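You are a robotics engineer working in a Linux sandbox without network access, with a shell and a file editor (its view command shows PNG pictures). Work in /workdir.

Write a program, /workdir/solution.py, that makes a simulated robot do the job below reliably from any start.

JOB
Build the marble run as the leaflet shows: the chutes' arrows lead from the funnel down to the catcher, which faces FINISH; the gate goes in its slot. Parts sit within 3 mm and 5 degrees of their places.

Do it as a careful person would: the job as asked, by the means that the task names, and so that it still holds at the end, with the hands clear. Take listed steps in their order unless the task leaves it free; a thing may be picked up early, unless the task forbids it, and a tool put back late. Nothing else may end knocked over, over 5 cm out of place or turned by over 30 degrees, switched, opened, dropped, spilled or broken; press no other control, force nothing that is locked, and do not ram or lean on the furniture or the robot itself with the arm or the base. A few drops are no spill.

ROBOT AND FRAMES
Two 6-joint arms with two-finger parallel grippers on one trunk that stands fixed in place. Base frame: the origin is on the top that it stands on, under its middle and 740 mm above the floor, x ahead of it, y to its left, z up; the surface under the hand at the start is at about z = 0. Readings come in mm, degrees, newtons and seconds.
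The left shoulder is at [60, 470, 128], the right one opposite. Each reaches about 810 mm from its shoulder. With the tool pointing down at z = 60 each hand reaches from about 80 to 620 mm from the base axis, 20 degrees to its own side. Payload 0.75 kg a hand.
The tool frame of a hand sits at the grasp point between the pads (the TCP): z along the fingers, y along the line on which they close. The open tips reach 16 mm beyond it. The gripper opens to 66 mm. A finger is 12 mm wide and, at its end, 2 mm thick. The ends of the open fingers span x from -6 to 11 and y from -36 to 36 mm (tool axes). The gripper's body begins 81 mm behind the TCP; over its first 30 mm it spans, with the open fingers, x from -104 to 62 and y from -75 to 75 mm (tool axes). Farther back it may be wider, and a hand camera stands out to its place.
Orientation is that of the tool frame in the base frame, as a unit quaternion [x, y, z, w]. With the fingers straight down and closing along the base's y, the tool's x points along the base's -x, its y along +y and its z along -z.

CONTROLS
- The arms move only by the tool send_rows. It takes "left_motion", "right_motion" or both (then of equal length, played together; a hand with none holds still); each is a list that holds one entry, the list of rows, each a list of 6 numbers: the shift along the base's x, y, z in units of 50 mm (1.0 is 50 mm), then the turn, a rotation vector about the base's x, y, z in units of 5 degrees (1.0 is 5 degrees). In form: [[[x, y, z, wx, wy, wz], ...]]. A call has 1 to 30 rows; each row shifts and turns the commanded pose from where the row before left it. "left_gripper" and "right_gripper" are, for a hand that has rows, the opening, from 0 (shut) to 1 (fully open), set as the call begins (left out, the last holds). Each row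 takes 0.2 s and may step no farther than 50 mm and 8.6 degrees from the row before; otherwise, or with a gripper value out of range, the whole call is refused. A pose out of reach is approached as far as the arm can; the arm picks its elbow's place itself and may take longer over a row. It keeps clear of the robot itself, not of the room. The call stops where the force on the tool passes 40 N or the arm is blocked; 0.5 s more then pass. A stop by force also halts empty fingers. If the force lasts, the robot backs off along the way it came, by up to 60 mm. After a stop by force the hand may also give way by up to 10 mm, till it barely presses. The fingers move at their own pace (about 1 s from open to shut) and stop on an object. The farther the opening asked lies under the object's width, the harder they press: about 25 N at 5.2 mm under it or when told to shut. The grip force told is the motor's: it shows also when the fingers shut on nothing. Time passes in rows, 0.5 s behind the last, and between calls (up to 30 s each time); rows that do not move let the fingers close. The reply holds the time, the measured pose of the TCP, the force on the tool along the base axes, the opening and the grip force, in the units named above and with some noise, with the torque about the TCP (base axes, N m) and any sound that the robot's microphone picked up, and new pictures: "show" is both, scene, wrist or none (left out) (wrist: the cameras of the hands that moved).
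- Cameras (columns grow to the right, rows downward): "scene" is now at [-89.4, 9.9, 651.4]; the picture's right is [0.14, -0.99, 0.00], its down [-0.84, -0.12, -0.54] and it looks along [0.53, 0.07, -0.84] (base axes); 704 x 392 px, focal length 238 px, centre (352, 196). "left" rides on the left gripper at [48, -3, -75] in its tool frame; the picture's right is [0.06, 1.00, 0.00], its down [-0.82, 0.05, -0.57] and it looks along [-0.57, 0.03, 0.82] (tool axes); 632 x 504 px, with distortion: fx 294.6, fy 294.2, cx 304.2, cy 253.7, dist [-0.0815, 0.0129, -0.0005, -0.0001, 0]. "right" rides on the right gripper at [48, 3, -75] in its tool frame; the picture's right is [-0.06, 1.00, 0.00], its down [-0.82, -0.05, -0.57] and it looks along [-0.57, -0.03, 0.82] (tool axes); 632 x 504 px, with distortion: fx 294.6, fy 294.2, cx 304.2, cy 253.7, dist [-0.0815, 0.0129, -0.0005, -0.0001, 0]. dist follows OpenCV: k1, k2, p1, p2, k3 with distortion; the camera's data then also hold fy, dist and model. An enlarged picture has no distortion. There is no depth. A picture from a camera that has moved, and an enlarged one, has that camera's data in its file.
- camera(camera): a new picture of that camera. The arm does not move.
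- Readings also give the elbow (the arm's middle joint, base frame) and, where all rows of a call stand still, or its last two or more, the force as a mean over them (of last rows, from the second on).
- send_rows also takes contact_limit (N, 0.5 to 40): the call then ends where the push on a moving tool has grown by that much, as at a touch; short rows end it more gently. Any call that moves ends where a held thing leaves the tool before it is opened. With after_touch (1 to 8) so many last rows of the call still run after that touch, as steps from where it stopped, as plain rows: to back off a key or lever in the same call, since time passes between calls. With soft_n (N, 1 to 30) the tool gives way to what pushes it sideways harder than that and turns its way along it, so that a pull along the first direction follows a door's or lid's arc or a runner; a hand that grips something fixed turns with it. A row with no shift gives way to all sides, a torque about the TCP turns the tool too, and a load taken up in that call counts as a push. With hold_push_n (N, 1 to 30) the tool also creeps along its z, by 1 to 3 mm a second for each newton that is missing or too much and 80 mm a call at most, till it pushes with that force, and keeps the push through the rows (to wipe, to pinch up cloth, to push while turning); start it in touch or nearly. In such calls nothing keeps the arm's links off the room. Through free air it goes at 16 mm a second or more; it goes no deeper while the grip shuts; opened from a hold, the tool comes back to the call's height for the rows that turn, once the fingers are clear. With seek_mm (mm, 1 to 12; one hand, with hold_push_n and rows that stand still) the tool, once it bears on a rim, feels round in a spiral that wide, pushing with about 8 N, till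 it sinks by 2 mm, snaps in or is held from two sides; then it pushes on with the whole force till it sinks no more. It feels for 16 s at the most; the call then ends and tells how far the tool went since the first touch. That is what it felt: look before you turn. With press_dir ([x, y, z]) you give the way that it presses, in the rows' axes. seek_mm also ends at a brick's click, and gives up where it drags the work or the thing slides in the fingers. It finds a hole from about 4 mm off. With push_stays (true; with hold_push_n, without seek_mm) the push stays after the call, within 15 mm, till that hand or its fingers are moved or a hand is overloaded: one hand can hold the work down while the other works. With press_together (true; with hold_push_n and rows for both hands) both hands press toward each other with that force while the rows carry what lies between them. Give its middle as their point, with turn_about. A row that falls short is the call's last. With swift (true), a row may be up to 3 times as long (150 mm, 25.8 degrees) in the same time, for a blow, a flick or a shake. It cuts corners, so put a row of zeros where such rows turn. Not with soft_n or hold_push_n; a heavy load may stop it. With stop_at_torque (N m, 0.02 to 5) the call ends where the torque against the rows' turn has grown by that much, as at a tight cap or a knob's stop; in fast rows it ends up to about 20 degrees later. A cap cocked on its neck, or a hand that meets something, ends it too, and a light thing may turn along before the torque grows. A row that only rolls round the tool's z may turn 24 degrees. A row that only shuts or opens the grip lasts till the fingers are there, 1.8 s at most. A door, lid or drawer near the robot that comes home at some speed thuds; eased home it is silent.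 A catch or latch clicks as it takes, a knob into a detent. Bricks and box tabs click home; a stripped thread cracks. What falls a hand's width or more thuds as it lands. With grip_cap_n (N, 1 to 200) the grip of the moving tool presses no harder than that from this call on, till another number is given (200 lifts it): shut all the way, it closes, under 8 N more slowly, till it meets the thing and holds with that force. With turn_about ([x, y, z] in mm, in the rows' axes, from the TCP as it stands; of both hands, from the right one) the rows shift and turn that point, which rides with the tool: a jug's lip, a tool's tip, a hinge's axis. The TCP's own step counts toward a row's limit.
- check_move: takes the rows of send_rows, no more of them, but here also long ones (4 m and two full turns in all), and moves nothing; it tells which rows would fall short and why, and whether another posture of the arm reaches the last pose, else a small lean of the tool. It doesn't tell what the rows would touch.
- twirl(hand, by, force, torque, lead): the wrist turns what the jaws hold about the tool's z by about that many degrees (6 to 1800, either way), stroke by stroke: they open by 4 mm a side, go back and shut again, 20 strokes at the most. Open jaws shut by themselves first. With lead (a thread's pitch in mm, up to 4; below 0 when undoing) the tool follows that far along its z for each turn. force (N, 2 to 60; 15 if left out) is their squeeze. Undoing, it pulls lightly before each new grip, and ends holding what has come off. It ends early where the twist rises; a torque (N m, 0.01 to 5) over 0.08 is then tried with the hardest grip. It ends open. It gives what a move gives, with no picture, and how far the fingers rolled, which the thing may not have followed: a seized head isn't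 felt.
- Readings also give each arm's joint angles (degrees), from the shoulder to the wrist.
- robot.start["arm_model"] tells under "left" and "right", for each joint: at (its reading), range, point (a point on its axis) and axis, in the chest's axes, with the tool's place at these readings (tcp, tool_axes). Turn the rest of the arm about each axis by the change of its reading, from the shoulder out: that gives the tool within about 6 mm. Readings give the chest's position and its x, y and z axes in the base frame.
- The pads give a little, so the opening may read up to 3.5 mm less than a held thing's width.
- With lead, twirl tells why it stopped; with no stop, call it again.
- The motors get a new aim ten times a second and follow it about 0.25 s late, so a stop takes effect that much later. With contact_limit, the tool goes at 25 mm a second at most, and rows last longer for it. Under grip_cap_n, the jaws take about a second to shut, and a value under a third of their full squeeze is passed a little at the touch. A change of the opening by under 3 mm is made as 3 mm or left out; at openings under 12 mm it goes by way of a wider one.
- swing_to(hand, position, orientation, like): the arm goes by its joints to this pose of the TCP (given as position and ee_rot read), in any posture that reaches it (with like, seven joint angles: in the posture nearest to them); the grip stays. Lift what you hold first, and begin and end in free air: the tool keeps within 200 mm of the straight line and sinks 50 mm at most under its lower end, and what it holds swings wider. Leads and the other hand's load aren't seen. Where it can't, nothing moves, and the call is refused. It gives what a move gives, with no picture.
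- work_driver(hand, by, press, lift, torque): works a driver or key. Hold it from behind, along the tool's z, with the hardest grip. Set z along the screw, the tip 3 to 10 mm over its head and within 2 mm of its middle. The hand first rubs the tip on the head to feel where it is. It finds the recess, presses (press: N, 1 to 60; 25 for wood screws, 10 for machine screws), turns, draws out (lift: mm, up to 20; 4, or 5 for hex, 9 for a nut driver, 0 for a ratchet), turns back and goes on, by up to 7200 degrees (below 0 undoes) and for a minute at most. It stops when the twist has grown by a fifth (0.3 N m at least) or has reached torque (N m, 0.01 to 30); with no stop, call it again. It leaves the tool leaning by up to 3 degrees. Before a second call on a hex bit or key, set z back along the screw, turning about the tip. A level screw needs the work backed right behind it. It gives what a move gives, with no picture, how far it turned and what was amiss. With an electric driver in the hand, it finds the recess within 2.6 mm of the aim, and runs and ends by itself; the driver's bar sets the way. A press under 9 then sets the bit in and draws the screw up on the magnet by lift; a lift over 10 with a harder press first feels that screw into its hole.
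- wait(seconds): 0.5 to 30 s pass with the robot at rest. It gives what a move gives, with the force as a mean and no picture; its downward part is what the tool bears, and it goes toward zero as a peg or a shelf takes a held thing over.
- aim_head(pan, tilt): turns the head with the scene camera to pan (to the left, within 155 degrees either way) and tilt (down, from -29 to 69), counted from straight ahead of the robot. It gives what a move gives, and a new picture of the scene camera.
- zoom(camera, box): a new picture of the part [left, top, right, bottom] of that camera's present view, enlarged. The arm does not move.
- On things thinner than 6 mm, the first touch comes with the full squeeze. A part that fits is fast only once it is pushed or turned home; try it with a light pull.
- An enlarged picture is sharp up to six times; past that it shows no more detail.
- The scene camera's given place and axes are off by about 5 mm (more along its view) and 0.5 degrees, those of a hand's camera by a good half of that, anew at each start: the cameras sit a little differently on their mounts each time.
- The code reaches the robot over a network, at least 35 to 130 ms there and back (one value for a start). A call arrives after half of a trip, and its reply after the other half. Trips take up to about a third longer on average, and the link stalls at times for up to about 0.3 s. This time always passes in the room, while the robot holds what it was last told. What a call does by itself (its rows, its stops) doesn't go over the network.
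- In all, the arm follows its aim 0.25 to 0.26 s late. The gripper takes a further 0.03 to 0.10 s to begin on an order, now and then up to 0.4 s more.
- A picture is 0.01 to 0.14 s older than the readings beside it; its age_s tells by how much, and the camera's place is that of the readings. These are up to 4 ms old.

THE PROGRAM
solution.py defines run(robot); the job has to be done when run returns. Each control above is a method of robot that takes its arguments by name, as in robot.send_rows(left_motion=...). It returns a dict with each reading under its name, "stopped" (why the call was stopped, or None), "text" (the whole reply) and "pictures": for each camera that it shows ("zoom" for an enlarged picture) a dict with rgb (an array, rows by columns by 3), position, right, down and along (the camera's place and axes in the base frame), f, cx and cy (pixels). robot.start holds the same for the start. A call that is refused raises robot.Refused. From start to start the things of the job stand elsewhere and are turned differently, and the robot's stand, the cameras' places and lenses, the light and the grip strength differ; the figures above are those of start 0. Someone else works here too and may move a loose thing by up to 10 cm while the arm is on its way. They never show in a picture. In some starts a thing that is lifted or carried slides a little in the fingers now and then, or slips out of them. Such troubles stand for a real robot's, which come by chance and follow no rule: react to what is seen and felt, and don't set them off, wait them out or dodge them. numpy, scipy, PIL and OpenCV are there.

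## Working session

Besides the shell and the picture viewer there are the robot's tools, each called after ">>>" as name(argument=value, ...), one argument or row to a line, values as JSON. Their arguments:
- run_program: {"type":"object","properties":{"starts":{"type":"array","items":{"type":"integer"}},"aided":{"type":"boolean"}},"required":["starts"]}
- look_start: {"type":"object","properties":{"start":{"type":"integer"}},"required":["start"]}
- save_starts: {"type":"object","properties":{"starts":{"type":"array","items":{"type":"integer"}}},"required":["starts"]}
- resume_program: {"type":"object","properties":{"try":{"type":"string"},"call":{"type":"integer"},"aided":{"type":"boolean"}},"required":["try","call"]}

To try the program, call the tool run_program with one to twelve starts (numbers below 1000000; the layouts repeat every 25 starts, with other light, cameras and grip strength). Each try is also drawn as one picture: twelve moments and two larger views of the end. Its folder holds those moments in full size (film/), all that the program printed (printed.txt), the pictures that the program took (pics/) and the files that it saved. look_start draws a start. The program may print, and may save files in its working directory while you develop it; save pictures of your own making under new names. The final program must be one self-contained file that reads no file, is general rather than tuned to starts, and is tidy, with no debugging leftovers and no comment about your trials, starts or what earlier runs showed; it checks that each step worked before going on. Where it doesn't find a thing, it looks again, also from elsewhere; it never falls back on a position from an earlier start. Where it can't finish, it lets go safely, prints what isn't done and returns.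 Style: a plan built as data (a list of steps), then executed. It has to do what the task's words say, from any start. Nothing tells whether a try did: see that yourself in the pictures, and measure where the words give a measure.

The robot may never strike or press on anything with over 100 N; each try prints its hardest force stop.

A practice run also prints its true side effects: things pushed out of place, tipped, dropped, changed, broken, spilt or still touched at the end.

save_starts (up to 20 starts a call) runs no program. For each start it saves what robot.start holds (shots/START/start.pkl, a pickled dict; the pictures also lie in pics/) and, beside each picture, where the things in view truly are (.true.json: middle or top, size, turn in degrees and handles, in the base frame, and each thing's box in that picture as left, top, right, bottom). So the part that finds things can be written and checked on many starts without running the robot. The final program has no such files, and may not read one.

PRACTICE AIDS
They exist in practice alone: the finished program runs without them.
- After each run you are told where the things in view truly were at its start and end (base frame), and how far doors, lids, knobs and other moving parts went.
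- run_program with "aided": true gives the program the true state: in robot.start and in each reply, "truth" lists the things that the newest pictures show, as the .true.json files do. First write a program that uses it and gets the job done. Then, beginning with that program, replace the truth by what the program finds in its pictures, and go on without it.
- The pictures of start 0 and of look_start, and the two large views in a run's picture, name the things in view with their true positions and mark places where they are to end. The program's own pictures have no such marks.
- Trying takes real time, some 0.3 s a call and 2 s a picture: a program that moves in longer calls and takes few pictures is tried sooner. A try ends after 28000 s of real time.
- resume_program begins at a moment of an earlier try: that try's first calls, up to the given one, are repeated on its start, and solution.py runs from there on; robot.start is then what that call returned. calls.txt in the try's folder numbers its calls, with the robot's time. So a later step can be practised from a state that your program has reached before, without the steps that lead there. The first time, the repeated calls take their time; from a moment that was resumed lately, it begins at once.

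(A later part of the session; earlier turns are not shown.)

```bash
cd /workdir; ls; wc -l src/*.py devlog.py; cat build.sh; cat src/a_geom.py src/b_shapes.py
```

```text
build.sh
cal.pkl
calobs.pkl
dev.py
devlog.py
exp1.py
exp2.py
exp3.py
geo.py
geo2.py
geo3.py
kin.py
lib.py
mont.py
old_b_shape0.py
pics
runs
shots
solution.py
src
start0
t1.py
t10.py
t11.py
t12.py
t13.py
t14.py
t15.py
t16.py
t17.py
t2.py
t3.py
t4.py
t5.py
t6.py
t7.py
t8.py
t9.py
tab.py
vis0.py
  106 src/a_geom.py
  231 src/b_shapes.py
  247 src/c_vision.py
  234 src/d_bench.py
  176 src/e_arm.py
  194 src/f_plan.py
  266 src/g_build.py
   70 devlog.py
 1524 total
#!/bin/bash
# usage: build.sh [extra file]; concatenates src/*.py (and an extra file) into solution.py
cd /workdir && cat src/*.py $1 > solution.py && python3 -c "import ast;ast.parse(open('/workdir/solution.py').read())"
import copy
import itertools
from dataclasses import dataclass
from functools import cache

import cv2
import numpy as np
from scipy.optimize import least_squares
from scipy.spatial import ConvexHull
from scipy.spatial.transform import Rotation

# ---------------------------------------------------------------- poses (4 x 4 matrices, mm and degrees)

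UP = np.array([0.0, 0.0, 1.0])


def rot(axis, deg):
    c, s = np.cos(np.radians(deg)), np.sin(np.radians(deg))
    i, j = {"x": (1, 2), "y": (2, 0), "z": (0, 1)}[axis]
    R = np.eye(3)
    R[i, i], R[i, j], R[j, i], R[j, j] = c, -s, s, c
    return R


def pose(p=(0, 0, 0), R=np.eye(3)):
    T = np.eye(4)
    T[:3, :3], T[:3, 3] = R, p
    return T


def inv(T):
    return pose(-T[:3, :3].T @ T[:3, 3], T[:3, :3].T)


def moved(T, P):
    return np.asarray(P, float) @ T[:3, :3].T + T[:3, 3]


def placed(T, balls):
    return np.c_[moved(T, balls[:, :3]), balls[:, 3]]


def twist(v):
    return pose(v[:3], Rotation.from_rotvec(np.radians(v[3:])).as_matrix())


def untwist(T):
    return np.r_[T[:3, 3], np.degrees(Rotation.from_matrix(T[:3, :3]).as_rotvec())]


def shifted(T, d):
    return pose(T[:3, 3] + d, T[:3, :3])


def difference(A, B):
    """Shift and turn, in the outer frame, that take pose B to pose A."""
    return untwist(pose(A[:3, 3] - B[:3, 3], A[:3, :3] @ B[:3, :3].T))


def stepped(T, d):
    return pose(T[:3, 3] + d[:3], twist(d)[:3, :3] @ T[:3, :3])


def heading(v):
    return np.degrees(np.arctan2(v[1], v[0]))


def angle(a, b):
    return np.degrees(np.arccos(np.clip(a @ b / np.linalg.norm(a) / np.linalg.norm(b), -1, 1)))


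def pointing(p, yaw, lean=0.0):
    """Tool pose with the fingers down, swung by lean towards yaw; the camera is on the side away from yaw."""
    return pose(p, rot("z", yaw) @ rot("y", 180 - lean))


# ---------------------------------------------------------------- arm kinematics

UPPER_ARM, FOREARM, HAND, KINK = 305.94, 300.0, 200.0, 11.31
JOINT_LOW = np.array([-170.0, -100, 6, -170, 12, -171])
JOINT_HIGH = np.array([170.0, 66, 174, 170, 122, 171])


def chain(shoulder, q):
    """Elbow, wrist and tool pose at joint angles q."""
    waist = rot("z", q[0])
    elbow = shoulder + waist @ rot("y", q[1] + KINK)[:, 2] * UPPER_ARM
    fore = waist @ rot("y", q[1] + q[2])
    wrist = elbow + fore[:, 2] * FOREARM
    R = fore @ rot("z", q[3]) @ rot("y", q[4]) @ rot("z", q[5])
    return elbow, wrist, pose(wrist + R[:, 2] * HAND, R)


def solve_joints(shoulder, T):
    """Joint angles (elbow up, wrist bent down) for tool pose T, or None where the arm is too short."""
    w = T[:3, 3] - T[:3, 2] * HAND - shoulder
    d = np.linalg.norm(w)
    if not 40 < d < UPPER_ARM + FOREARM - 0.5:
        return None
    at_shoulder = np.degrees(np.arccos((UPPER_ARM**2 + d * d - FOREARM**2) / (2 * UPPER_ARM * d)))
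    at_elbow = np.degrees(np.arccos((UPPER_ARM**2 + FOREARM**2 - d * d) / (2 * UPPER_ARM * FOREARM)))
    q = [heading(w), angle(w, UP) - at_shoulder - KINK, 180 - at_elbow + KINK]
    M = (rot("z", q[0]) @ rot("y", q[1] + q[2])).T @ T[:3, :3]
    return np.array(q + [heading(M[:, 2]), angle(M[:, 2], UP), heading((-M[2, 0], M[2, 1]))])


# ---------------------------------------------------------------- shapes

class Shape:
    """A rigid thing: points along its sharp edges, its round walls, and convex pieces that make up its bulk."""

    def __init__(self):
        self.edges, self.walls, self.pieces = np.zeros((0, 6)), [], []

    @staticmethod
    def along(a, b, step=2.03):
        a, b = np.array(a, float), np.array(b, float)
        n = max(2, int(np.linalg.norm(b - a) / step))
        return np.c_[a + np.outer((np.arange(n) + 0.5) / n, b - a), np.tile((b - a) / np.linalg.norm(b - a), (n, 1))]

    def line(self, *corners, step=2.03):
        self.edges = np.vstack([self.edges] + [self.along(a, b, step) for a, b in zip(corners, corners[1:])])

    def ring(self, centre, radius, first=0, last=360):
        a = np.radians(np.linspace(first, last, int((last - first) * radius / 115), endpoint=False))
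        out = np.c_[np.cos(a), np.sin(a), 0 * a]
        self.edges = np.vstack([self.edges, np.c_[centre + radius * out, np.cross(UP, out)]])

    def piece(self, corners):
        V = np.array(corners, float)
        planes = np.unique(np.round(ConvexHull(V).equations, 4), axis=0)
        self.pieces.append((planes, V, V.mean(0), np.linalg.norm(V - V.mean(0), axis=1).max()))

    def box(self, low, high):
        self.piece(list(itertools.product(*zip(low, high))))

    def round(self, xy, z0, r0, z1, r1, wall=True):
        a = np.arange(24) * np.pi / 12
        out = np.c_[np.cos(a), np.sin(a), 0 * a]
        self.piece(np.vstack([(*xy, z0) + r0 * out, (*xy, z1) + r1 * out]))
        if wall:
            self.walls.append((np.array([*xy, z0]), r0, np.array([*xy, z1]), r1))

    def include(self, other, T):
        self.edges = np.vstack([self.edges, np.c_[moved(T, other.edges[:, :3]), other.edges[:, 3:] @ T[:3, :3].T]])
        self.walls += [(moved(T, a), ra, moved(T, b), rb) for a, ra, b, rb in other.walls]
        for planes, V, centre, radius in other.pieces:
            self.pieces.append((planes @ inv(T), moved(T, V), moved(T, centre), radius))

    def all_edges(self, eye):
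        edges = [self.edges]
        for a, ra, b, rb in self.walls:
            length = np.linalg.norm(b - a)
            axis = (b - a) / length
            height = (eye - a) @ axis
            out = eye - a - height * axis
            cosine = (ra + (rb - ra) * height / length) / (np.linalg.norm(out) + 1e-9)
            if abs(cosine) < 0.98:
                out /= np.linalg.norm(out)
                for side in (-1, 1):
                    u = cosine * out + side * np.sqrt(1 - cosine**2) * np.cross(axis, out)
                    edges.append(self.along(a + ra * u, b + rb * u))
        return np.vstack(edges)

    def visible_edges(self, eye):
        edges = self.all_edges(eye)
        edges = edges[~self.hides(edges[:, :3], eye, -0.25)]
        return edges[:, :3], edges[:, 3:]

    def hides(self, P, eye, margin):
        """Which of the points P have a piece, grown by margin, between them and the eye."""
        hidden, ray = np.zeros(len(P), bool), eye - P
        for planes, _, centre, radius in self.pieces:
            t = np.clip(((centre - P) * ray).sum(1) / (ray * ray).sum(1), 0, 1)
            near = np.flatnonzero(~hidden & (np.linalg.norm(P + t[:, None] * ray - centre, axis=1) < radius + 1))
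            if len(near):
                slope = ray[near] @ planes[:, :3].T + 1e-12
                t = (margin - P[near] @ planes[:, :3].T - planes[:, 3]) / slope
                enter, leave = np.where(slope < 0, t, 0).max(1), np.where(slope > 0, t, 1).min(1)
                hidden[near] = np.maximum(enter, 0) < np.minimum(leave, 1)
        return hidden

    def clearance(self, balls, limit=40.0):
        """The least gap between the pieces and the balls (x, y, z, radius), up to limit."""
        least = limit
        for planes, _, centre, radius in self.pieces:
            near = balls[np.linalg.norm(balls[:, :3] - centre, axis=1) - balls[:, 3] < radius + limit]
            if len(near):
                least = min(least, ((near[:, :3] @ planes[:, :3].T + planes[:, 3]).max(1) - near[:, 3]).min())
        return least

    def corners(self):
        return np.vstack([V for _, V, _, _ in self.pieces])


SOCKETS = {"A": (-29.6, 65.0), "B": (-29.6, -65.0), "C": (83.0, 0.0)}
PLATE, SOCKET_TOP, SPIGOT, STOREY, SLOT_FLOOR = 21.3, 31.0, 8.0, 32.0, 14.0


def make_board():
    s, w = Shape(), 114.6
    s.box((-w, -w, 0), (w, w, PLATE))
    s.line(*[(x * w, y * w, PLATE) for x, y in ((-1, -1), (1, -1), (1, 1), (-1, 1), (-1, -1))], step=3)
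    for xy in SOCKETS.values():
        s.round(xy, PLATE, 22, SOCKET_TOP, 19, wall=False)
        for z, radius in ((PLATE, 22), (SOCKET_TOP, 19), (SOCKET_TOP, 16.3)):
            s.ring((*xy, z), radius)
    return s


def add_cup(s, x, notch=None):
    """A socket on a spigot; notch is the heading in which a trough leaves it."""
    s.round((x, 0), SPIGOT + 0.2, 19, 40, 19)
    s.round((x, 0), 0, 14.6, SPIGOT, 14.6, wall=False)
    for z, radius, gap in ((40, 19, 28), (40, 16.35, 32), (SPIGOT + 0.2, 19, 38)):
        s.ring((x, 0, z), radius, *((0, 360) if notch is None else (notch + gap, notch + 360 - gap)))


def make_column():
    s = Shape()
    add_cup(s, 0)
    return s


def make_catcher():
    s = Shape()
    add_cup(s, 0, notch=0)
    s.box((16, -11, SPIGOT), (53.1, 11, 24.5))
    for x, y, z in ((53.1, 11, 24.5), (50.4, 8.1, 24.5), (53.1, 11, SPIGOT)):
        s.line((18, y, z), (x, y, z), (x, -y, z), (18, -y, z))
    return s


def make_funnel():
    s = Shape()
    s.round((0, 0), 19.8, 28.4, 32, 28.4)
    s.round((0, 0), SPIGOT, 19, 19.8, 28.4)
    s.round((0, 0), 0, 14.6, SPIGOT, 14.6, wall=False)
    for z, radius in ((32, 28.4), (32, 25.4), (19.8, 28.4), (SPIGOT, 19)):
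        s.ring((0, 0, z), radius)
    return s


def make_chute(slotted=False):
    """Runs from its inlet at -x down to its outlet at +x, the way that its arrows point."""
    s = Shape()
    add_cup(s, -65, notch=0)
    add_cup(s, 65, notch=180)

    def rim(x, y, below=0.0):
        return x, y, 26.75 - 0.053 * x - below

    s.piece([p for x in (-49, 49) for y in (-11, 11) for p in (rim(x, y, 12.3), (x, y, SPIGOT))])
    arrow = ((-42, 0), (-42, 1.45), (-21, 1.45), (-21, 3.15), (-11, 0))
    for side in (-1, 1):
        s.piece([p for x in (-49, 49) for y in (8, 11) for p in (rim(x, side * y), (x, side * y, SPIGOT))])
        for x0, x1 in ((-44, -9), (9, 44)) if slotted else ((-44, 44),):
            s.line(rim(x0, side * 11), rim(x1, side * 11))
            s.line(rim(x0, side * 8), rim(x1, side * 8))
            s.line((x0, side * 11, SPIGOT), (x1, side * 11, SPIGOT))
        s.line(*[rim(x, side * y, 12.2) for x, y in arrow], step=1.5)
        if slotted:
            s.piece([p for x in (-7, 7) for y in (11, 13.9) for p in (rim(x, side * y), (x, side * y, SPIGOT))])
            for x, near, far in ((6.9, 11, 13.9), (1.9, 8, 11)):
                s.line(*[rim(a, side * y) for a, y in ((-x, near), (-x, far), (x, far), (x, near))], step=1.1)
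    return s


def make_gate():
    """Stands on the tip of its blade, which lies across x."""
    s = Shape()
    low, high = np.array([-6.7, -10.2, 19.3]), np.array([6.7, 10.2, 32.7])
    s.box(low, high)
    for a, b in itertools.combinations(np.array(list(itertools.product(*zip(low, high)))), 2):
        if np.count_nonzero(a - b) == 1:
            s.line(a + 0.08 * (b - a), b + 0.08 * (a - b), step=1.1)
    s.piece([(side * x, edge * y, z) for x, y, z in ((0.5, 8.8, 0), (1.6, 10.3, 1.5), (1.6, 10.3, 19.3))
             for side in (-1, 1) for edge in (-1, 1)])
    for side in (-1, 1):
        s.line((side * 0.5, -8.5, 0), (side * 0.5, 8.5, 0), step=1.1)
        for edge in (-1, 1):
            s.line((side * 1.6, edge * 10.3, 2), (side * 1.6, edge * 10.3, 19), step=1.1)
    return s


def make_leaflet():
    """A card that leans back on its stand; the origin is the middle of its foot."""
    s = Shape()
    s.line(*[(x, y, z) for x, y, z in ((0, -210, 2), (0, 210, 2), (134, 210, 265), (134, -210, 265), (0, -210, 2))], step=6)
    s.piece([(x, y, z) for x, z in ((0, 0), (0, 2), (134, 265), (195, 0)) for y in (-210, 210)])
    return s


def make_robot():
    """The trunk and the arms' bases."""
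    s = Shape()
    s.round((0, 0), 0, 46, 8, 46)
    s.round((0, 0), 0, 30, 150, 30)
    s.piece([(x + dx, y, z) for x, z in ((0, 110), (-150, 540)) for dx in (-22, 22) for y in (-20, 20)])
    for y in (-470, 470):
        s.round((60, y), 0, 108, 20, 108)
        s.round((60, y), 0, 72, 150, 62)
        s.box((-150, y - 48, 0), (20, y + 48, 75))
    return s


@cache
def make_fingers(gap):
    """The fingers as the hand's camera sees them, in the tool frame."""
    s = Shape()
    for side in (-1, 1):
        def at(x, out, z):
            return x, side * (gap / 2 + out), z

        s.line(at(-1.05, 0, 15.3), at(-24.2, 6.5, -48), step=1.5)
        s.line(at(0, 0, 16.3), at(8, 0, 16.3), step=0.7)
        s.line(at(9, 2.9, 15.3), at(16.5, 19.1, -22), step=1.5)
        s.piece([at(-0.7, 0, 16.3), at(8.8, 0, 16.3), at(8.8, 2.4, 16.3), at(-28, 7.8, -60), at(22, 7, -60),
                 at(23, 35, -58), at(-28, 35, -60)])
        s.piece([at(x, out, z) for x, z in ((33, -50), (30, -43), (23, -38), (0, -80), (33, -80)) for out in (6, 28)])
    return s


@cache
def hand_balls(gap):
    """The hand as balls (x, y, z, radius) in the tool frame: the fingers first, then the body."""
    fingers = []
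    for z in (16.3, 10, 3, -5, -13, -22, -34, -48, -64):
        back, front, out = (np.interp(z, (-64, -48, -22, 16.3), v)
                            for v in ((-29, -24, -15, -1), (33, 31, 17, 9), (35, 30, 19, 2.5)))
        fingers += [(x, side * (gap / 2 + y), z, 0) for x in (back, (back + front) / 2, front)
                    for y in (0, out) for side in (-1, 1)]
    body = [(x, y, -98, 20) for x in (-16, 16) for y in (-58, -29, 0, 29, 58)]
    body += [(53, 0, -83, 17), (-52, 0, -112, 24), (-82, 0, -106, 28), (0, 0, -140, 38), (0, 0, -195, 48)]
    return np.array(fingers), np.array(body, float)
```

```bash
cd /workdir; cat src/c_vision.py src/d_bench.py
```

```text
# ---------------------------------------------------------------- pictures and model fitting

HUES = {"red": (350, 17), "yellow": (42, 64), "green": (115, 160), "teal": (162, 198), "blue": (212, 248),
        "purple": (252, 295)}
WOOD = np.array([200.0, 166.0, 122.0])


class View:
    """A picture with its camera; T is the camera's pose in the world, gain the white balance."""

    def __init__(self, picture, gain=np.ones(3)):
        self.rgb, self.gain = np.asarray(picture["rgb"]), gain
        u, _, vt = np.linalg.svd(np.array([picture[k] for k in ("right", "down", "along")]).T)
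        self.told = self.T = pose(picture["position"], u @ vt)
        self.f = np.array([picture["f"], picture.get("fy", picture["f"])])
        self.centre = np.array([picture["cx"], picture["cy"]]) - 0.5
        self.dist = np.array(picture.get("dist", np.zeros(5)), float)
        self.blockers, self.cache = [], {}

    @property
    def size(self):
        return np.array(self.rgb.shape[1::-1])

    @property
    def image(self):
        if "image" not in self.cache:
            self.cache["image"] = cv2.GaussianBlur(16 * np.sqrt(self.rgb.astype(np.float32) + 8), (0, 0), 0.7)
        return self.cache["image"]

    def around(self, p, radius):
        """The part of the picture that shows a ball of that radius at p."""
        uv = self.pixels(p + radius * np.array(list(itertools.product((-1, 1), repeat=3))))
        low = np.clip(uv.min(0), 0, self.size - 16).astype(int)
        high = np.clip(uv.max(0), low + 16, self.size).astype(int)
        part = copy.copy(self)
        part.rgb, part.centre, part.cache = self.rgb[low[1]:high[1], low[0]:high[0]], self.centre - low, {}
        return part

    def balance(self):
        """Set the white balance by the wooden top."""
        rgb = self.rgb[::4, ::4].reshape(-1, 3).astype(float) + 1
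        r, g, b = rgb.T
        wood = (r > 70) & (r < 250) & (g < 0.96 * r) & (g > 0.68 * r) & (b < 0.9 * g) & (b > 0.5 * g)
        if wood.mean() > 0.05:
            gain = WOOD / WOOD[1] / np.median(rgb[wood] / g[wood, None], axis=0)
            self.gain, self.cache = gain, {}

    def pixels(self, P):
        x, y, z = moved(inv(self.T), P).T
        x, y = x / np.maximum(z, 1), y / np.maximum(z, 1)
        k1, k2, p1, p2, k3 = self.dist
        r = np.minimum(x * x + y * y, 3)
        g = 1 + r * (k1 + r * (k2 + r * k3))
        uv = np.c_[x * g + 2 * p1 * x * y + p2 * (r + 2 * x * x), y * g + p1 * (r + 2 * y * y) + 2 * p2 * x * y]
        return np.clip(uv * self.f + self.centre, -9999, 9999)

    def on_level(self, uv, z):
        """Where the rays through pixels uv meet the level z."""
        xy = ((np.reshape(uv, (-1, 1, 2)) - self.centre) / self.f).astype(float)
        rays = np.c_[cv2.undistortPoints(xy, np.eye(3), self.dist)[:, 0], np.ones(len(xy))] @ self.T[:3, :3].T
        return self.T[:3, 3] + rays * (z - self.T[2, 3]) / np.minimum(rays[:, 2:], -1e-3)

    def scale(self, p):
        """Pixels per mm at point p."""
        return self.f[0] / max(moved(inv(self.T), p)[2], 1)

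    def sees(self, P, blockers=()):
        uv = self.pixels(P)
        seen = (uv > 3).all(1) & (uv < self.size - 4).all(1)
        for shape, T in [*self.blockers, *blockers]:
            seen[seen] = ~shape.hides(moved(inv(T), P[seen]), moved(inv(T), self.T[:3, 3]), 1.0)
        return seen

    def mask(self, colour):
        if "hsv" not in self.cache:
            balanced = cv2.GaussianBlur(self.rgb, (0, 0), 0.8) * self.gain
            self.cache["hsv"] = cv2.cvtColor(balanced.astype(np.float32), cv2.COLOR_RGB2HSV).transpose(2, 0, 1)
        hue, saturation, value = self.cache["hsv"]
        if colour == "white":
            return (saturation < 0.2) & (value > 85)
        if colour == "grey":
            return (saturation < 0.45) & (value < 170) & ~self.mask("wood")
        if colour == "wood":
            return (hue > 17) & (hue < 44) & (saturation > 0.22) & (saturation < 0.66) & (value > 45)
        low, high = HUES[colour]
        least = {"red": 0.55, "yellow": 0.56, "blue": 0.5}.get(colour, 0.35)
        return ((hue - low) % 360 < (high - low) % 360) & (saturation > least) & (value > 25)

    def silhouette(self, shape, T):
        inside = np.zeros(self.rgb.shape[:2], np.uint8)
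        for _, corners, _, _ in shape.pieces:
            cv2.fillConvexPoly(inside, cv2.convexHull(np.rint(self.pixels(moved(T, corners))).astype(np.int32)), 1)
        return inside

    def distance_to(self, colour):
        if colour not in self.cache:
            self.cache[colour] = cv2.distanceTransform((~self.mask(colour)).astype(np.uint8), cv2.DIST_L2, 3)
        return self.cache[colour]

    def edge_distances(self):
        """For eight directions, each pixel's distance to the nearest edge that runs that way."""
        if "edges" not in self.cache:
            image = cv2.GaussianBlur(self.image, (0, 0), 0.7)
            gx, gy = cv2.Sobel(image, -1, 1, 0), cv2.Sobel(image, -1, 0, 1)
            strongest = (gx * gx + gy * gy).argmax(2)[..., None]
            gx, gy = (np.take_along_axis(g, strongest, 2)[..., 0] for g in (gx, gy))
            edges = cv2.Canny((4 * gx).astype(np.int16), (4 * gy).astype(np.int16), 45, 90, L2gradient=True) > 0
            way = np.arctan2(gy, gx) * 8 / np.pi
            self.cache["edges"] = np.array([
                cv2.distanceTransform((~(edges & (abs((way - k + 4) % 8 - 4) < 1.1))).astype(np.uint8), cv2.DIST_L2, 3)
                for k in range(8)])
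        return self.cache["edges"]

    def nearest_edges(self, uv, normals, reach):
        """Offset along the normals to the likeliest edge, and its strength."""
        s = np.arange(-reach - 1, reach + 1.25, 0.5)
        profile = 0
        for aside in (-1.5, 0, 1.5):
            at = ((uv + aside * normals[:, ::-1] * [1, -1])[:, None] + s[:, None] * normals[:, None]).astype(np.float32)
            profile = profile + cv2.remap(self.image, at[..., 0], at[..., 1], cv2.INTER_CUBIC,
                                          borderMode=cv2.BORDER_REPLICATE) / 3
        slope, s = np.linalg.norm(profile[:, 2:] - profile[:, :-2], axis=2), s[2:-2]
        before, here, after = slope[:, :-2], slope[:, 1:-1], slope[:, 2:]
        merit = np.where((here >= before) & (here > after), np.sqrt(here) * np.exp(-(s / reach) ** 2), 0)
        best = np.arange(len(uv)), merit.argmax(1)
        bend = np.minimum(before[best] - 2 * here[best] + after[best], -1e-6)
        offset = s[best[1]] + np.clip(0.25 * (before[best] - after[best]) / bend, -0.5, 0.5)
        return offset, here[best] * (merit[best] > 0)


@dataclass
class Fit:
    T: np.ndarray
    match: float = 0.0
    count: int = 0
    information: np.ndarray = None


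def outline(view, shape, T, blockers=()):
    """The edge points of a shape at pose T that the camera sees, with their directions, in the shape's frame."""
    P, D = shape.visible_edges(moved(inv(T), view.T[:3, 3]))
    seen = view.sees(moved(T, P), blockers)
    return P[seen], D[seen]


def linearised(view, T, P, D):
    """Pixels and edge normals of the points, and how the pixels change with a small move of the shape."""
    uv = view.pixels(moved(T, P))
    along = view.pixels(moved(T, P + 0.2 * D)) - uv
    normals = along[:, ::-1] * [-1, 1] / (np.linalg.norm(along, axis=1, keepdims=True) + 1e-9)
    steps = [view.pixels(moved(T, P + 0.01 * e)) for e in np.eye(3)]
    steps += [view.pixels(moved(T, P + np.radians(0.01) * np.cross(e, P))) for e in np.eye(3)]
    return uv, normals, (np.stack(steps, 2) - uv[..., None]) / 0.01


def refine(view, shape, T, guess, spread, blockers=(), reaches=(4, 3, 2, 2)):
    """Pull the shape's edges onto the picture's; the pose is held to guess within spread."""
    prior = 1 / np.square(spread)
    for turn, reach in enumerate(reaches):
        if turn % 2 == 0:
            P, D = outline(view, shape, T, blockers)
        if len(P) < 12:
            return Fit(T)
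        uv, normals, J = linearised(view, T, P, D)
        J = np.einsum("nij,ni->nj", J, normals)
        offset, strength = view.nearest_edges(uv, normals, reach)
        away, step = untwist(inv(guess) @ T), np.zeros(6)
        for tolerance in np.geomspace(0.7 * reach, 0.8, 5):
            weight = 0.5 * np.clip((strength - 1.5) / 5, 0, 1) / (1 + ((offset - J @ step) / tolerance) ** 2) ** 2
            information = (J.T * weight) @ J
            step = np.linalg.solve(information + np.diag(prior), (J.T * weight) @ offset - prior * away)
        T = T @ twist(step)
    matched = np.clip(strength - 1.5, 0, 1) * np.exp(-((offset - J @ step) / 1.1) ** 4)
    return Fit(T, matched.mean(), len(P), information)


def sparse_outline(view, T, P, D, count):
    """Some of the outline's points: them, their pixels, their edge directions (0 to 7) and their pixels' motion."""
    chosen = np.linspace(0, len(P) - 1, min(len(P), count)).astype(int)
    uv, normals, J = linearised(view, T, P[chosen], D[chosen])
    return P[chosen], uv, np.round(np.arctan2(normals[:, 1], normals[:, 0]) * 8 / np.pi).astype(int) % 8, J


def merits(view, uv, ways, tolerance, colour):
    """How near each of several outlines runs to edges of the right direction and to the colour."""
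    u, v = np.clip(np.rint(uv), 0, view.size - 1).astype(int).transpose(2, 0, 1)
    merit = np.maximum(1 - view.edge_distances()[ways, v, u] / tolerance, 0)
    if colour:
        merit = (merit + 0.4) / 1.4 * np.maximum(1 - view.distance_to(colour)[v, u] / (2 * tolerance + 4), 0.1)
    return np.where(((uv >= 0) & (uv < view.size)).all(2), merit, 0.3).mean(1)


def likeliest(view, shape, T, spread, blockers=(), colour=None, keep=3, tries=1500):
    """Of many poses within spread of T, those whose outline lies best on edges."""
    P, D = outline(view, shape, T, blockers)
    if len(P) < 12:
        return []
    _, uv, ways, J = sparse_outline(view, T, P, D, 140)
    J, spread, rng = J.reshape(-1, 6).T, np.array(spread, float), np.random.default_rng(0)
    tolerance = np.clip(0.35 * np.sqrt(np.mean(np.square(J.T * spread)) * 6), 2.5, 16)
    X = np.vstack([np.zeros(6), rng.normal(size=(tries, 6)) * spread])
    for shrink in (0.4, 0.2, 0.1, 0.05, None):
        merit = merits(view, uv + (X @ J).reshape(len(X), -1, 2), ways, tolerance, colour)
        order, best = np.argsort(0.002 * np.square(X / spread).sum(1) - merit)[:200], []
        while len(order) and len(best) < (8 if shrink else keep):
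            best.append(order[0])
            order = order[np.sqrt(np.square((X[order] - X[order[0]]) @ J).mean(1)) > 0.5 * tolerance]
        if shrink:
            X = np.vstack([X[best], np.repeat(X[best], 70, 0) + rng.normal(size=(70 * len(best), 6)) * spread * shrink])
            tolerance = max(0.65 * tolerance, 2.5)
    return [T @ twist(X[k]) for k in best]


def locate(view, shape, guess, spread, blockers=(), colour=None):
    """The best fit of a shape that lies within about spread (in its own frame) of guess."""
    starts = [guess] + likeliest(view, shape, guess, spread, blockers, colour)
    fits = [refine(view, shape, T, guess, spread, blockers) for T in starts]
    most = max(max(fit.count for fit in fits), 1)
    return max(fits, key=lambda fit: fit.match * (fit.count / most) ** 0.5)


def search(view, shape, seeds, turns, colour, step, keep):
    """Try the shape, posed by each of turns, at each of the seed points: the best poses that differ."""
    seeds = np.unique(np.c_[np.round(seeds[:, :2] / step) * step, seeds[:, 2]], axis=0)
    if not len(seeds):
        return []
    width = 0.2 * np.linalg.norm(seeds.mean(0) - view.T[:3, 3])
    cells, found = np.floor((seeds - seeds.min(0)) / [width, width, 1]), []
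    radius = np.linalg.norm(moved(turns[0], shape.corners()), axis=1).max()
    for cell in np.unique(cells, axis=0):
        here = seeds[(cells == cell).all(1)]
        middle = here.mean(0)
        local = view.around(middle, radius + abs(here - middle).max())
        for turn in turns:
            T = shifted(turn, middle)
            P, _, ways, _ = sparse_outline(local, T, *shape.visible_edges(moved(inv(T), view.T[:3, 3])), 90)
            uv = local.pixels((moved(turn, P) + here[:, None]).reshape(-1, 3)).reshape(len(here), -1, 2)
            merit = merits(local, uv, ways, max(1.3 * step * view.scale(middle), 3), colour)
            for _ in range(keep if len(turns) == 1 else 1):
                best = here[merit.argmax()]
                found.append((merit.max(), shifted(turn, best)))
                merit[np.linalg.norm(here - best, axis=1) < radius] = 0
    poses = []
    for merit, T in sorted(found, key=lambda f: -f[0]):
        if len(poses) < keep and merit > 0.25 and all(np.linalg.norm(difference(T, other)) > 16 for other in poses):
            poses.append(T)
    return poses
# ---------------------------------------------------------------- the parts and the bench

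@dataclass(eq=False)
class Grip:
    """The tool's pose in the part's frame, the part's width there, and how far the grip is from the plainest one."""
    T: np.ndarray
    width: float
    oddness: float

    @property
    def opening(self):
        return min(self.width + 14, 66)


@dataclass(eq=False)
class Kind:
    """A sort of part: rests are the ways it can lie, the usual one first; twins are turns that leave it the same."""
    name: str
    shape: Shape
    colour: str
    rests: list
    twins: list
    grips: list

    def __post_init__(self):
        self.grips = [grip for grip in self.grips if self.shape.clearance(placed(grip.T, np.vstack(hand_balls(grip.opening)))) > 2]
        corners = self.shape.corners()
        self.middle = (corners.min(0) + corners.max(0)) / 2
        self.radius = np.linalg.norm(corners - self.middle, axis=1).max()
        self.balls = np.c_[corners[::3], np.zeros(len(corners[::3]))]
        self.feet = corners[corners[:, 2] < 0.1]

    def lying(self, rest, yaw, place):
        """Its pose at rest with its middle over a place on a level surface."""
        T = pose(R=rot("z", yaw) @ rest) @ pose(-self.middle)
        return shifted(T, place - UP * moved(T, self.shape.corners())[:, 2].min())

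    def yaws(self, rest, step):
        alike = len(self.twins) if abs(rest[2, 2]) > 0.99 else 1
        return np.arange(0, 360 / alike, step if alike <= 2 else 360)


def grips(height, width, yaws, leans, depth=6.0, plainest=0.0):
    """Grips on the part's axis at that height, which comes to lie depth beyond the TCP."""
    return [Grip(pointing((0, 0, height), yaw, lean) @ pose((-3.5, 0, -depth)), width, ((lean - plainest) / 30) ** 2)
            for yaw in yaws for lean in leans]


def make_kinds():
    upright, over, sides = np.eye(3), rot("y", 180), [rot("x", 90), rot("x", -90)]
    same, round_about = [np.eye(4)], [pose(R=rot("z", yaw)) for yaw in range(0, 360, 15)]
    leans = (0, 10, -10, 20, -20, 30, -30, 40, -40, 50, -50)
    steep = leans + (-60, -75, -90, 90, 130, 140, -130, -140, 180)
    kinds = [
        Kind("funnel", make_funnel(), "yellow", [upright, over], round_about, grips(25, 56.8, [0], leans[:7])),
        Kind("catcher", make_catcher(), "teal", [upright, *sides, over], same,
             grips(24, 38, [a + b for a in (0, 180) for b in range(-45, 46, 15)], leans)),
        Kind("column", make_column(), "white", [upright, rot("y", 90), over], round_about, grips(24, 38, [0], steep)),
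        Kind("gate", make_gate(), "yellow", [rot("y", 90), sides[0], over], [np.eye(4), pose(R=rot("z", 180))],
             grips(26, 21, [0], (-35, -40, -45, -50, -55, -60, -70, -80, -90, -105, 90, 105), depth=13.5, plainest=-55))]
    for colour in ("blue", "red", "purple", "green"):
        slotted = colour == "green"
        kinds.append(Kind(colour + " chute", make_chute(slotted), colour, [upright, *sides, over], same,
                          grips(16.5, 27.8 if slotted else 22, (0, 180), leans)))
    return {kind.name: kind for kind in kinds}


@dataclass(eq=False)
class Part:
    kind: Kind
    T: np.ndarray
    seated: bool = False

    @property
    def middle(self):
        return moved(self.T, self.kind.middle)


def level(T):
    return pose((*T[:2, 3], 0), rot("z", heading(T[:, 0])))


def loosely(T, across, up, tilt, turn):
    """A spread given along the world's axes, in the frame of a thing at pose T."""
    R = np.square(T[:3, :3].T)
    return np.sqrt(np.r_[R @ np.square([across, across, up]), R @ np.square([tilt, tilt, turn])])


def grown(mask, pixels):
    return cv2.dilate(mask.astype(np.uint8), np.ones((2 * int(pixels) + 1,) * 2, np.uint8))


def pixels_of(mask, stride):
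    return stride * np.argwhere(mask[::stride, ::stride])[:, ::-1]


def likeness(view, kind, fit, blockers=()):
    """How sure a fit is, from 0 to 1: edges where they belong, the colour inside and none just outside."""
    if fit.count < 25:
        return 0.0
    free = np.ones(view.rgb.shape[:2], bool)
    for shape, T in blockers:
        free &= view.silhouette(shape, T) == 0
    inside, mask = view.silhouette(kind.shape, fit.T), view.mask(kind.colour)
    outside = (grown(inside, 5 * view.scale(fit.T[:3, 3]) + 1) > grown(inside, 1)) & free
    inside = (inside > 0) & free
    fill, spill = (mask & inside).sum() / (inside.sum() + 1), (mask & outside).sum() / (outside.sum() + 1)
    return fit.match * min(fill / (0.2 if kind.colour == "white" else 0.75), 1) * (1 - 0.6 * spill)


class Bench:
    """What stands where. The world frame is the base frame, set level on the top by the sight of the board."""

    def __init__(self, kinds):
        self.kinds, self.parts, self.clutter = kinds, [], Shape()
        self.board_shape, self.leaflet_shape, self.robot_shape = make_board(), make_leaflet(), make_robot()
        self.board = self.leaflet = self.view = self.top = None
        self.base, self.wall = np.eye(4), np.inf

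    def fixtures(self):
        return [(self.robot_shape, self.base)] + [(self.leaflet_shape, self.leaflet)] * (self.leaflet is not None)

    def structure(self, without=None):
        """The board with what is built on it, in the board's frame."""
        shape = Shape()
        shape.include(self.board_shape, np.eye(4))
        for part in self.parts:
            if part.seated and part is not without:
                shape.include(part.kind.shape, inv(self.board) @ part.T)
        return shape

    def others(self, without=None):
        return [(part.kind.shape, part.T) for part in self.parts if part is not without]

    def obstacles(self, without=None):
        shape = Shape()
        for other, T in self.fixtures() + [(self.board_shape, self.board)] + self.others(without):
            shape.include(other, T)
        shape.box((min(self.wall, 900), -1500, 0), (1500, 1500, 1000))
        return shape

    def over_board(self, P, margin=0.0):
        return abs(moved(inv(self.board), P)[..., :2]).max(-1) < 114.6 + margin

    def on_top(self, P):
        return (P[:, :2] @ self.top[:, :2].T + self.top[:, 2]).max(1) < 0

    def find_board(self, view):
        """Find the board, and put the view's camera right by it."""
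        grey = cv2.erode(view.mask("grey").astype(np.uint8), np.ones((61, 61), np.uint8))
        seeds = view.on_level(pixels_of(grey, 6), PLATE) - PLATE * UP
        seeds = seeds[(seeds[:, 0] > 100) & (seeds[:, 0] < 560) & (abs(seeds[:, 1]) < 350)]
        built = self.board is not None
        shape = self.structure() if built else self.board_shape
        turns = [pose(R=rot("z", yaw)) for yaw in range(0, 360, 6)]
        guesses = [self.board] * built + search(view, self.board_shape, seeds, turns, "grey", 8, 5)
        fits = [locate(view.around(T[:3, 3], 220), shape, T, (6, 6, 5, 0.5, 0.5, 3)) for T in guesses]
        best = max(fits, key=lambda fit: fit.match, default=Fit(None))
        if best.match < 0.55:
            return False
        if not built:
            self.board = level(best.T)
        elif np.linalg.norm(difference(best.T, self.board)) > 12:
            self.move_board(level(best.T))
        view.T = self.board @ inv(best.T) @ view.T
        return True

    def move_board(self, T):
        for part in self.parts:
            if part.seated:
                part.T = T @ inv(self.board) @ part.T
        self.board = T

    def find_surroundings(self, view):
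        """Find the top's outline, the wall behind it and the leaflet."""
        wood = cv2.morphologyEx(view.mask("wood").astype(np.uint8), cv2.MORPH_OPEN, np.ones((15, 15), np.uint8))
        P = view.on_level(pixels_of(wood, 8), 0)
        P = P[(abs(P[:, :2]) < 1000).all(1)]
        self.top, self.wall = ConvexHull(P[:, :2]).equations, np.percentile(P[abs(P[:, 1]) < 600, 0], 99.8)
        seeds = view.on_level(pixels_of(grown(wood, 5) & view.mask("white"), 3), 0)
        seeds = seeds[(seeds[:, 0] > self.board[0, 3]) & (seeds[:, 0] < self.wall - 60) & (abs(seeds[:, 1]) < 400)]
        turns = [pose(R=rot("z", yaw)) for yaw in range(-30, 31, 3)]
        fits = [locate(view, self.leaflet_shape, T, (6, 6, 2, 0.3, 1, 2))
                for T in search(view, self.leaflet_shape, seeds, turns, None, 8, 3)]
        best = max(fits, key=lambda fit: fit.match, default=Fit(None))
        if best.match > 0.45:
            self.leaflet = level(best.T)

    def find(self, view, kind, count):
        """Up to count parts of a kind in the view, besides those known already: their poses."""
        scale = view.scale(view.on_level(view.centre, 0)[0])
        mask = cv2.morphologyEx(view.mask(kind.colour).astype(np.uint8), cv2.MORPH_OPEN, np.ones((2, 2), np.uint8))
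        uv = pixels_of(grown(mask, scale * (10 if kind.colour == "white" else 2)), max(int(2 * scale), 1))
        found = []
        for rests in (kind.rests[:1], kind.rests[1:]):
            guesses = []
            for rest in rests if len(uv) and len(found) < count else ():
                known = self.fixtures() + self.others() + [(kind.shape, T) for T in found]
                turns = [kind.lying(rest, yaw, np.zeros(3)) for yaw in kind.yaws(rest, 8 if kind.radius > 50 else 15)]
                lift = moved(turns[0], kind.middle)
                on_table, on_plate = (view.on_level(uv, z + lift[2]) for z in (0, PLATE))
                seeds = np.vstack([on_table[~self.over_board(on_table)], on_plate[self.over_board(on_plate)]])
                seeds = seeds[self.on_top(seeds)]
                guesses += search(view, kind.shape, seeds[view.sees(seeds, known)] - lift, turns, kind.colour,
                                  4 if kind.radius > 25 else 2.5, 4 + 2 * count)
            scored = []
            for T in guesses:
                local = view.around(moved(T, kind.middle), kind.radius + 25)
                fit = locate(local, kind.shape, T, loosely(T, 3, 1.5, 0.7, 5), known, kind.colour)
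                scored.append((likeness(local, kind, fit, view.blockers), fit.T))
            for score, T in sorted(scored, key=lambda s: -s[0]):
                apart = [np.linalg.norm(moved(T, kind.middle) - moved(other, kind.middle)) for other in found]
                if score > 0.6 and len(found) < count and min(apart, default=99) > 30:
                    found.append(T)
        return found

    def find_clutter(self, view):
        """Whatever else lies about, as low prisms."""
        odd = ~view.mask("wood")
        for shape, T in self.others():
            odd &= grown(view.silhouette(shape, T), 4) == 0
        odd = cv2.morphologyEx(odd.astype(np.uint8), cv2.MORPH_OPEN, np.ones((9, 9), np.uint8))
        self.clutter = Shape()
        for contour in cv2.findContours(odd, cv2.RETR_LIST, cv2.CHAIN_APPROX_NONE)[0]:
            P = view.on_level(contour[::4, 0], 5)
            if len(P) > 8 and 10 < np.ptp(P[:, :2], axis=0).max() < 110 and self.on_top(P).all():
                self.clutter.piece(np.vstack([P - 5 * UP, P + 11 * UP]))

    def survey(self, view, wanted):
        """Take stock of the loose parts anew; wanted tells how many of each kind are not yet built in."""
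        self.view, self.parts = view, [part for part in self.parts if part.seated]
        for name, count in wanted.items():
            self.parts += [Part(self.kinds[name], T) for T in self.find(view, self.kinds[name], count)]
        self.find_clutter(view)
```

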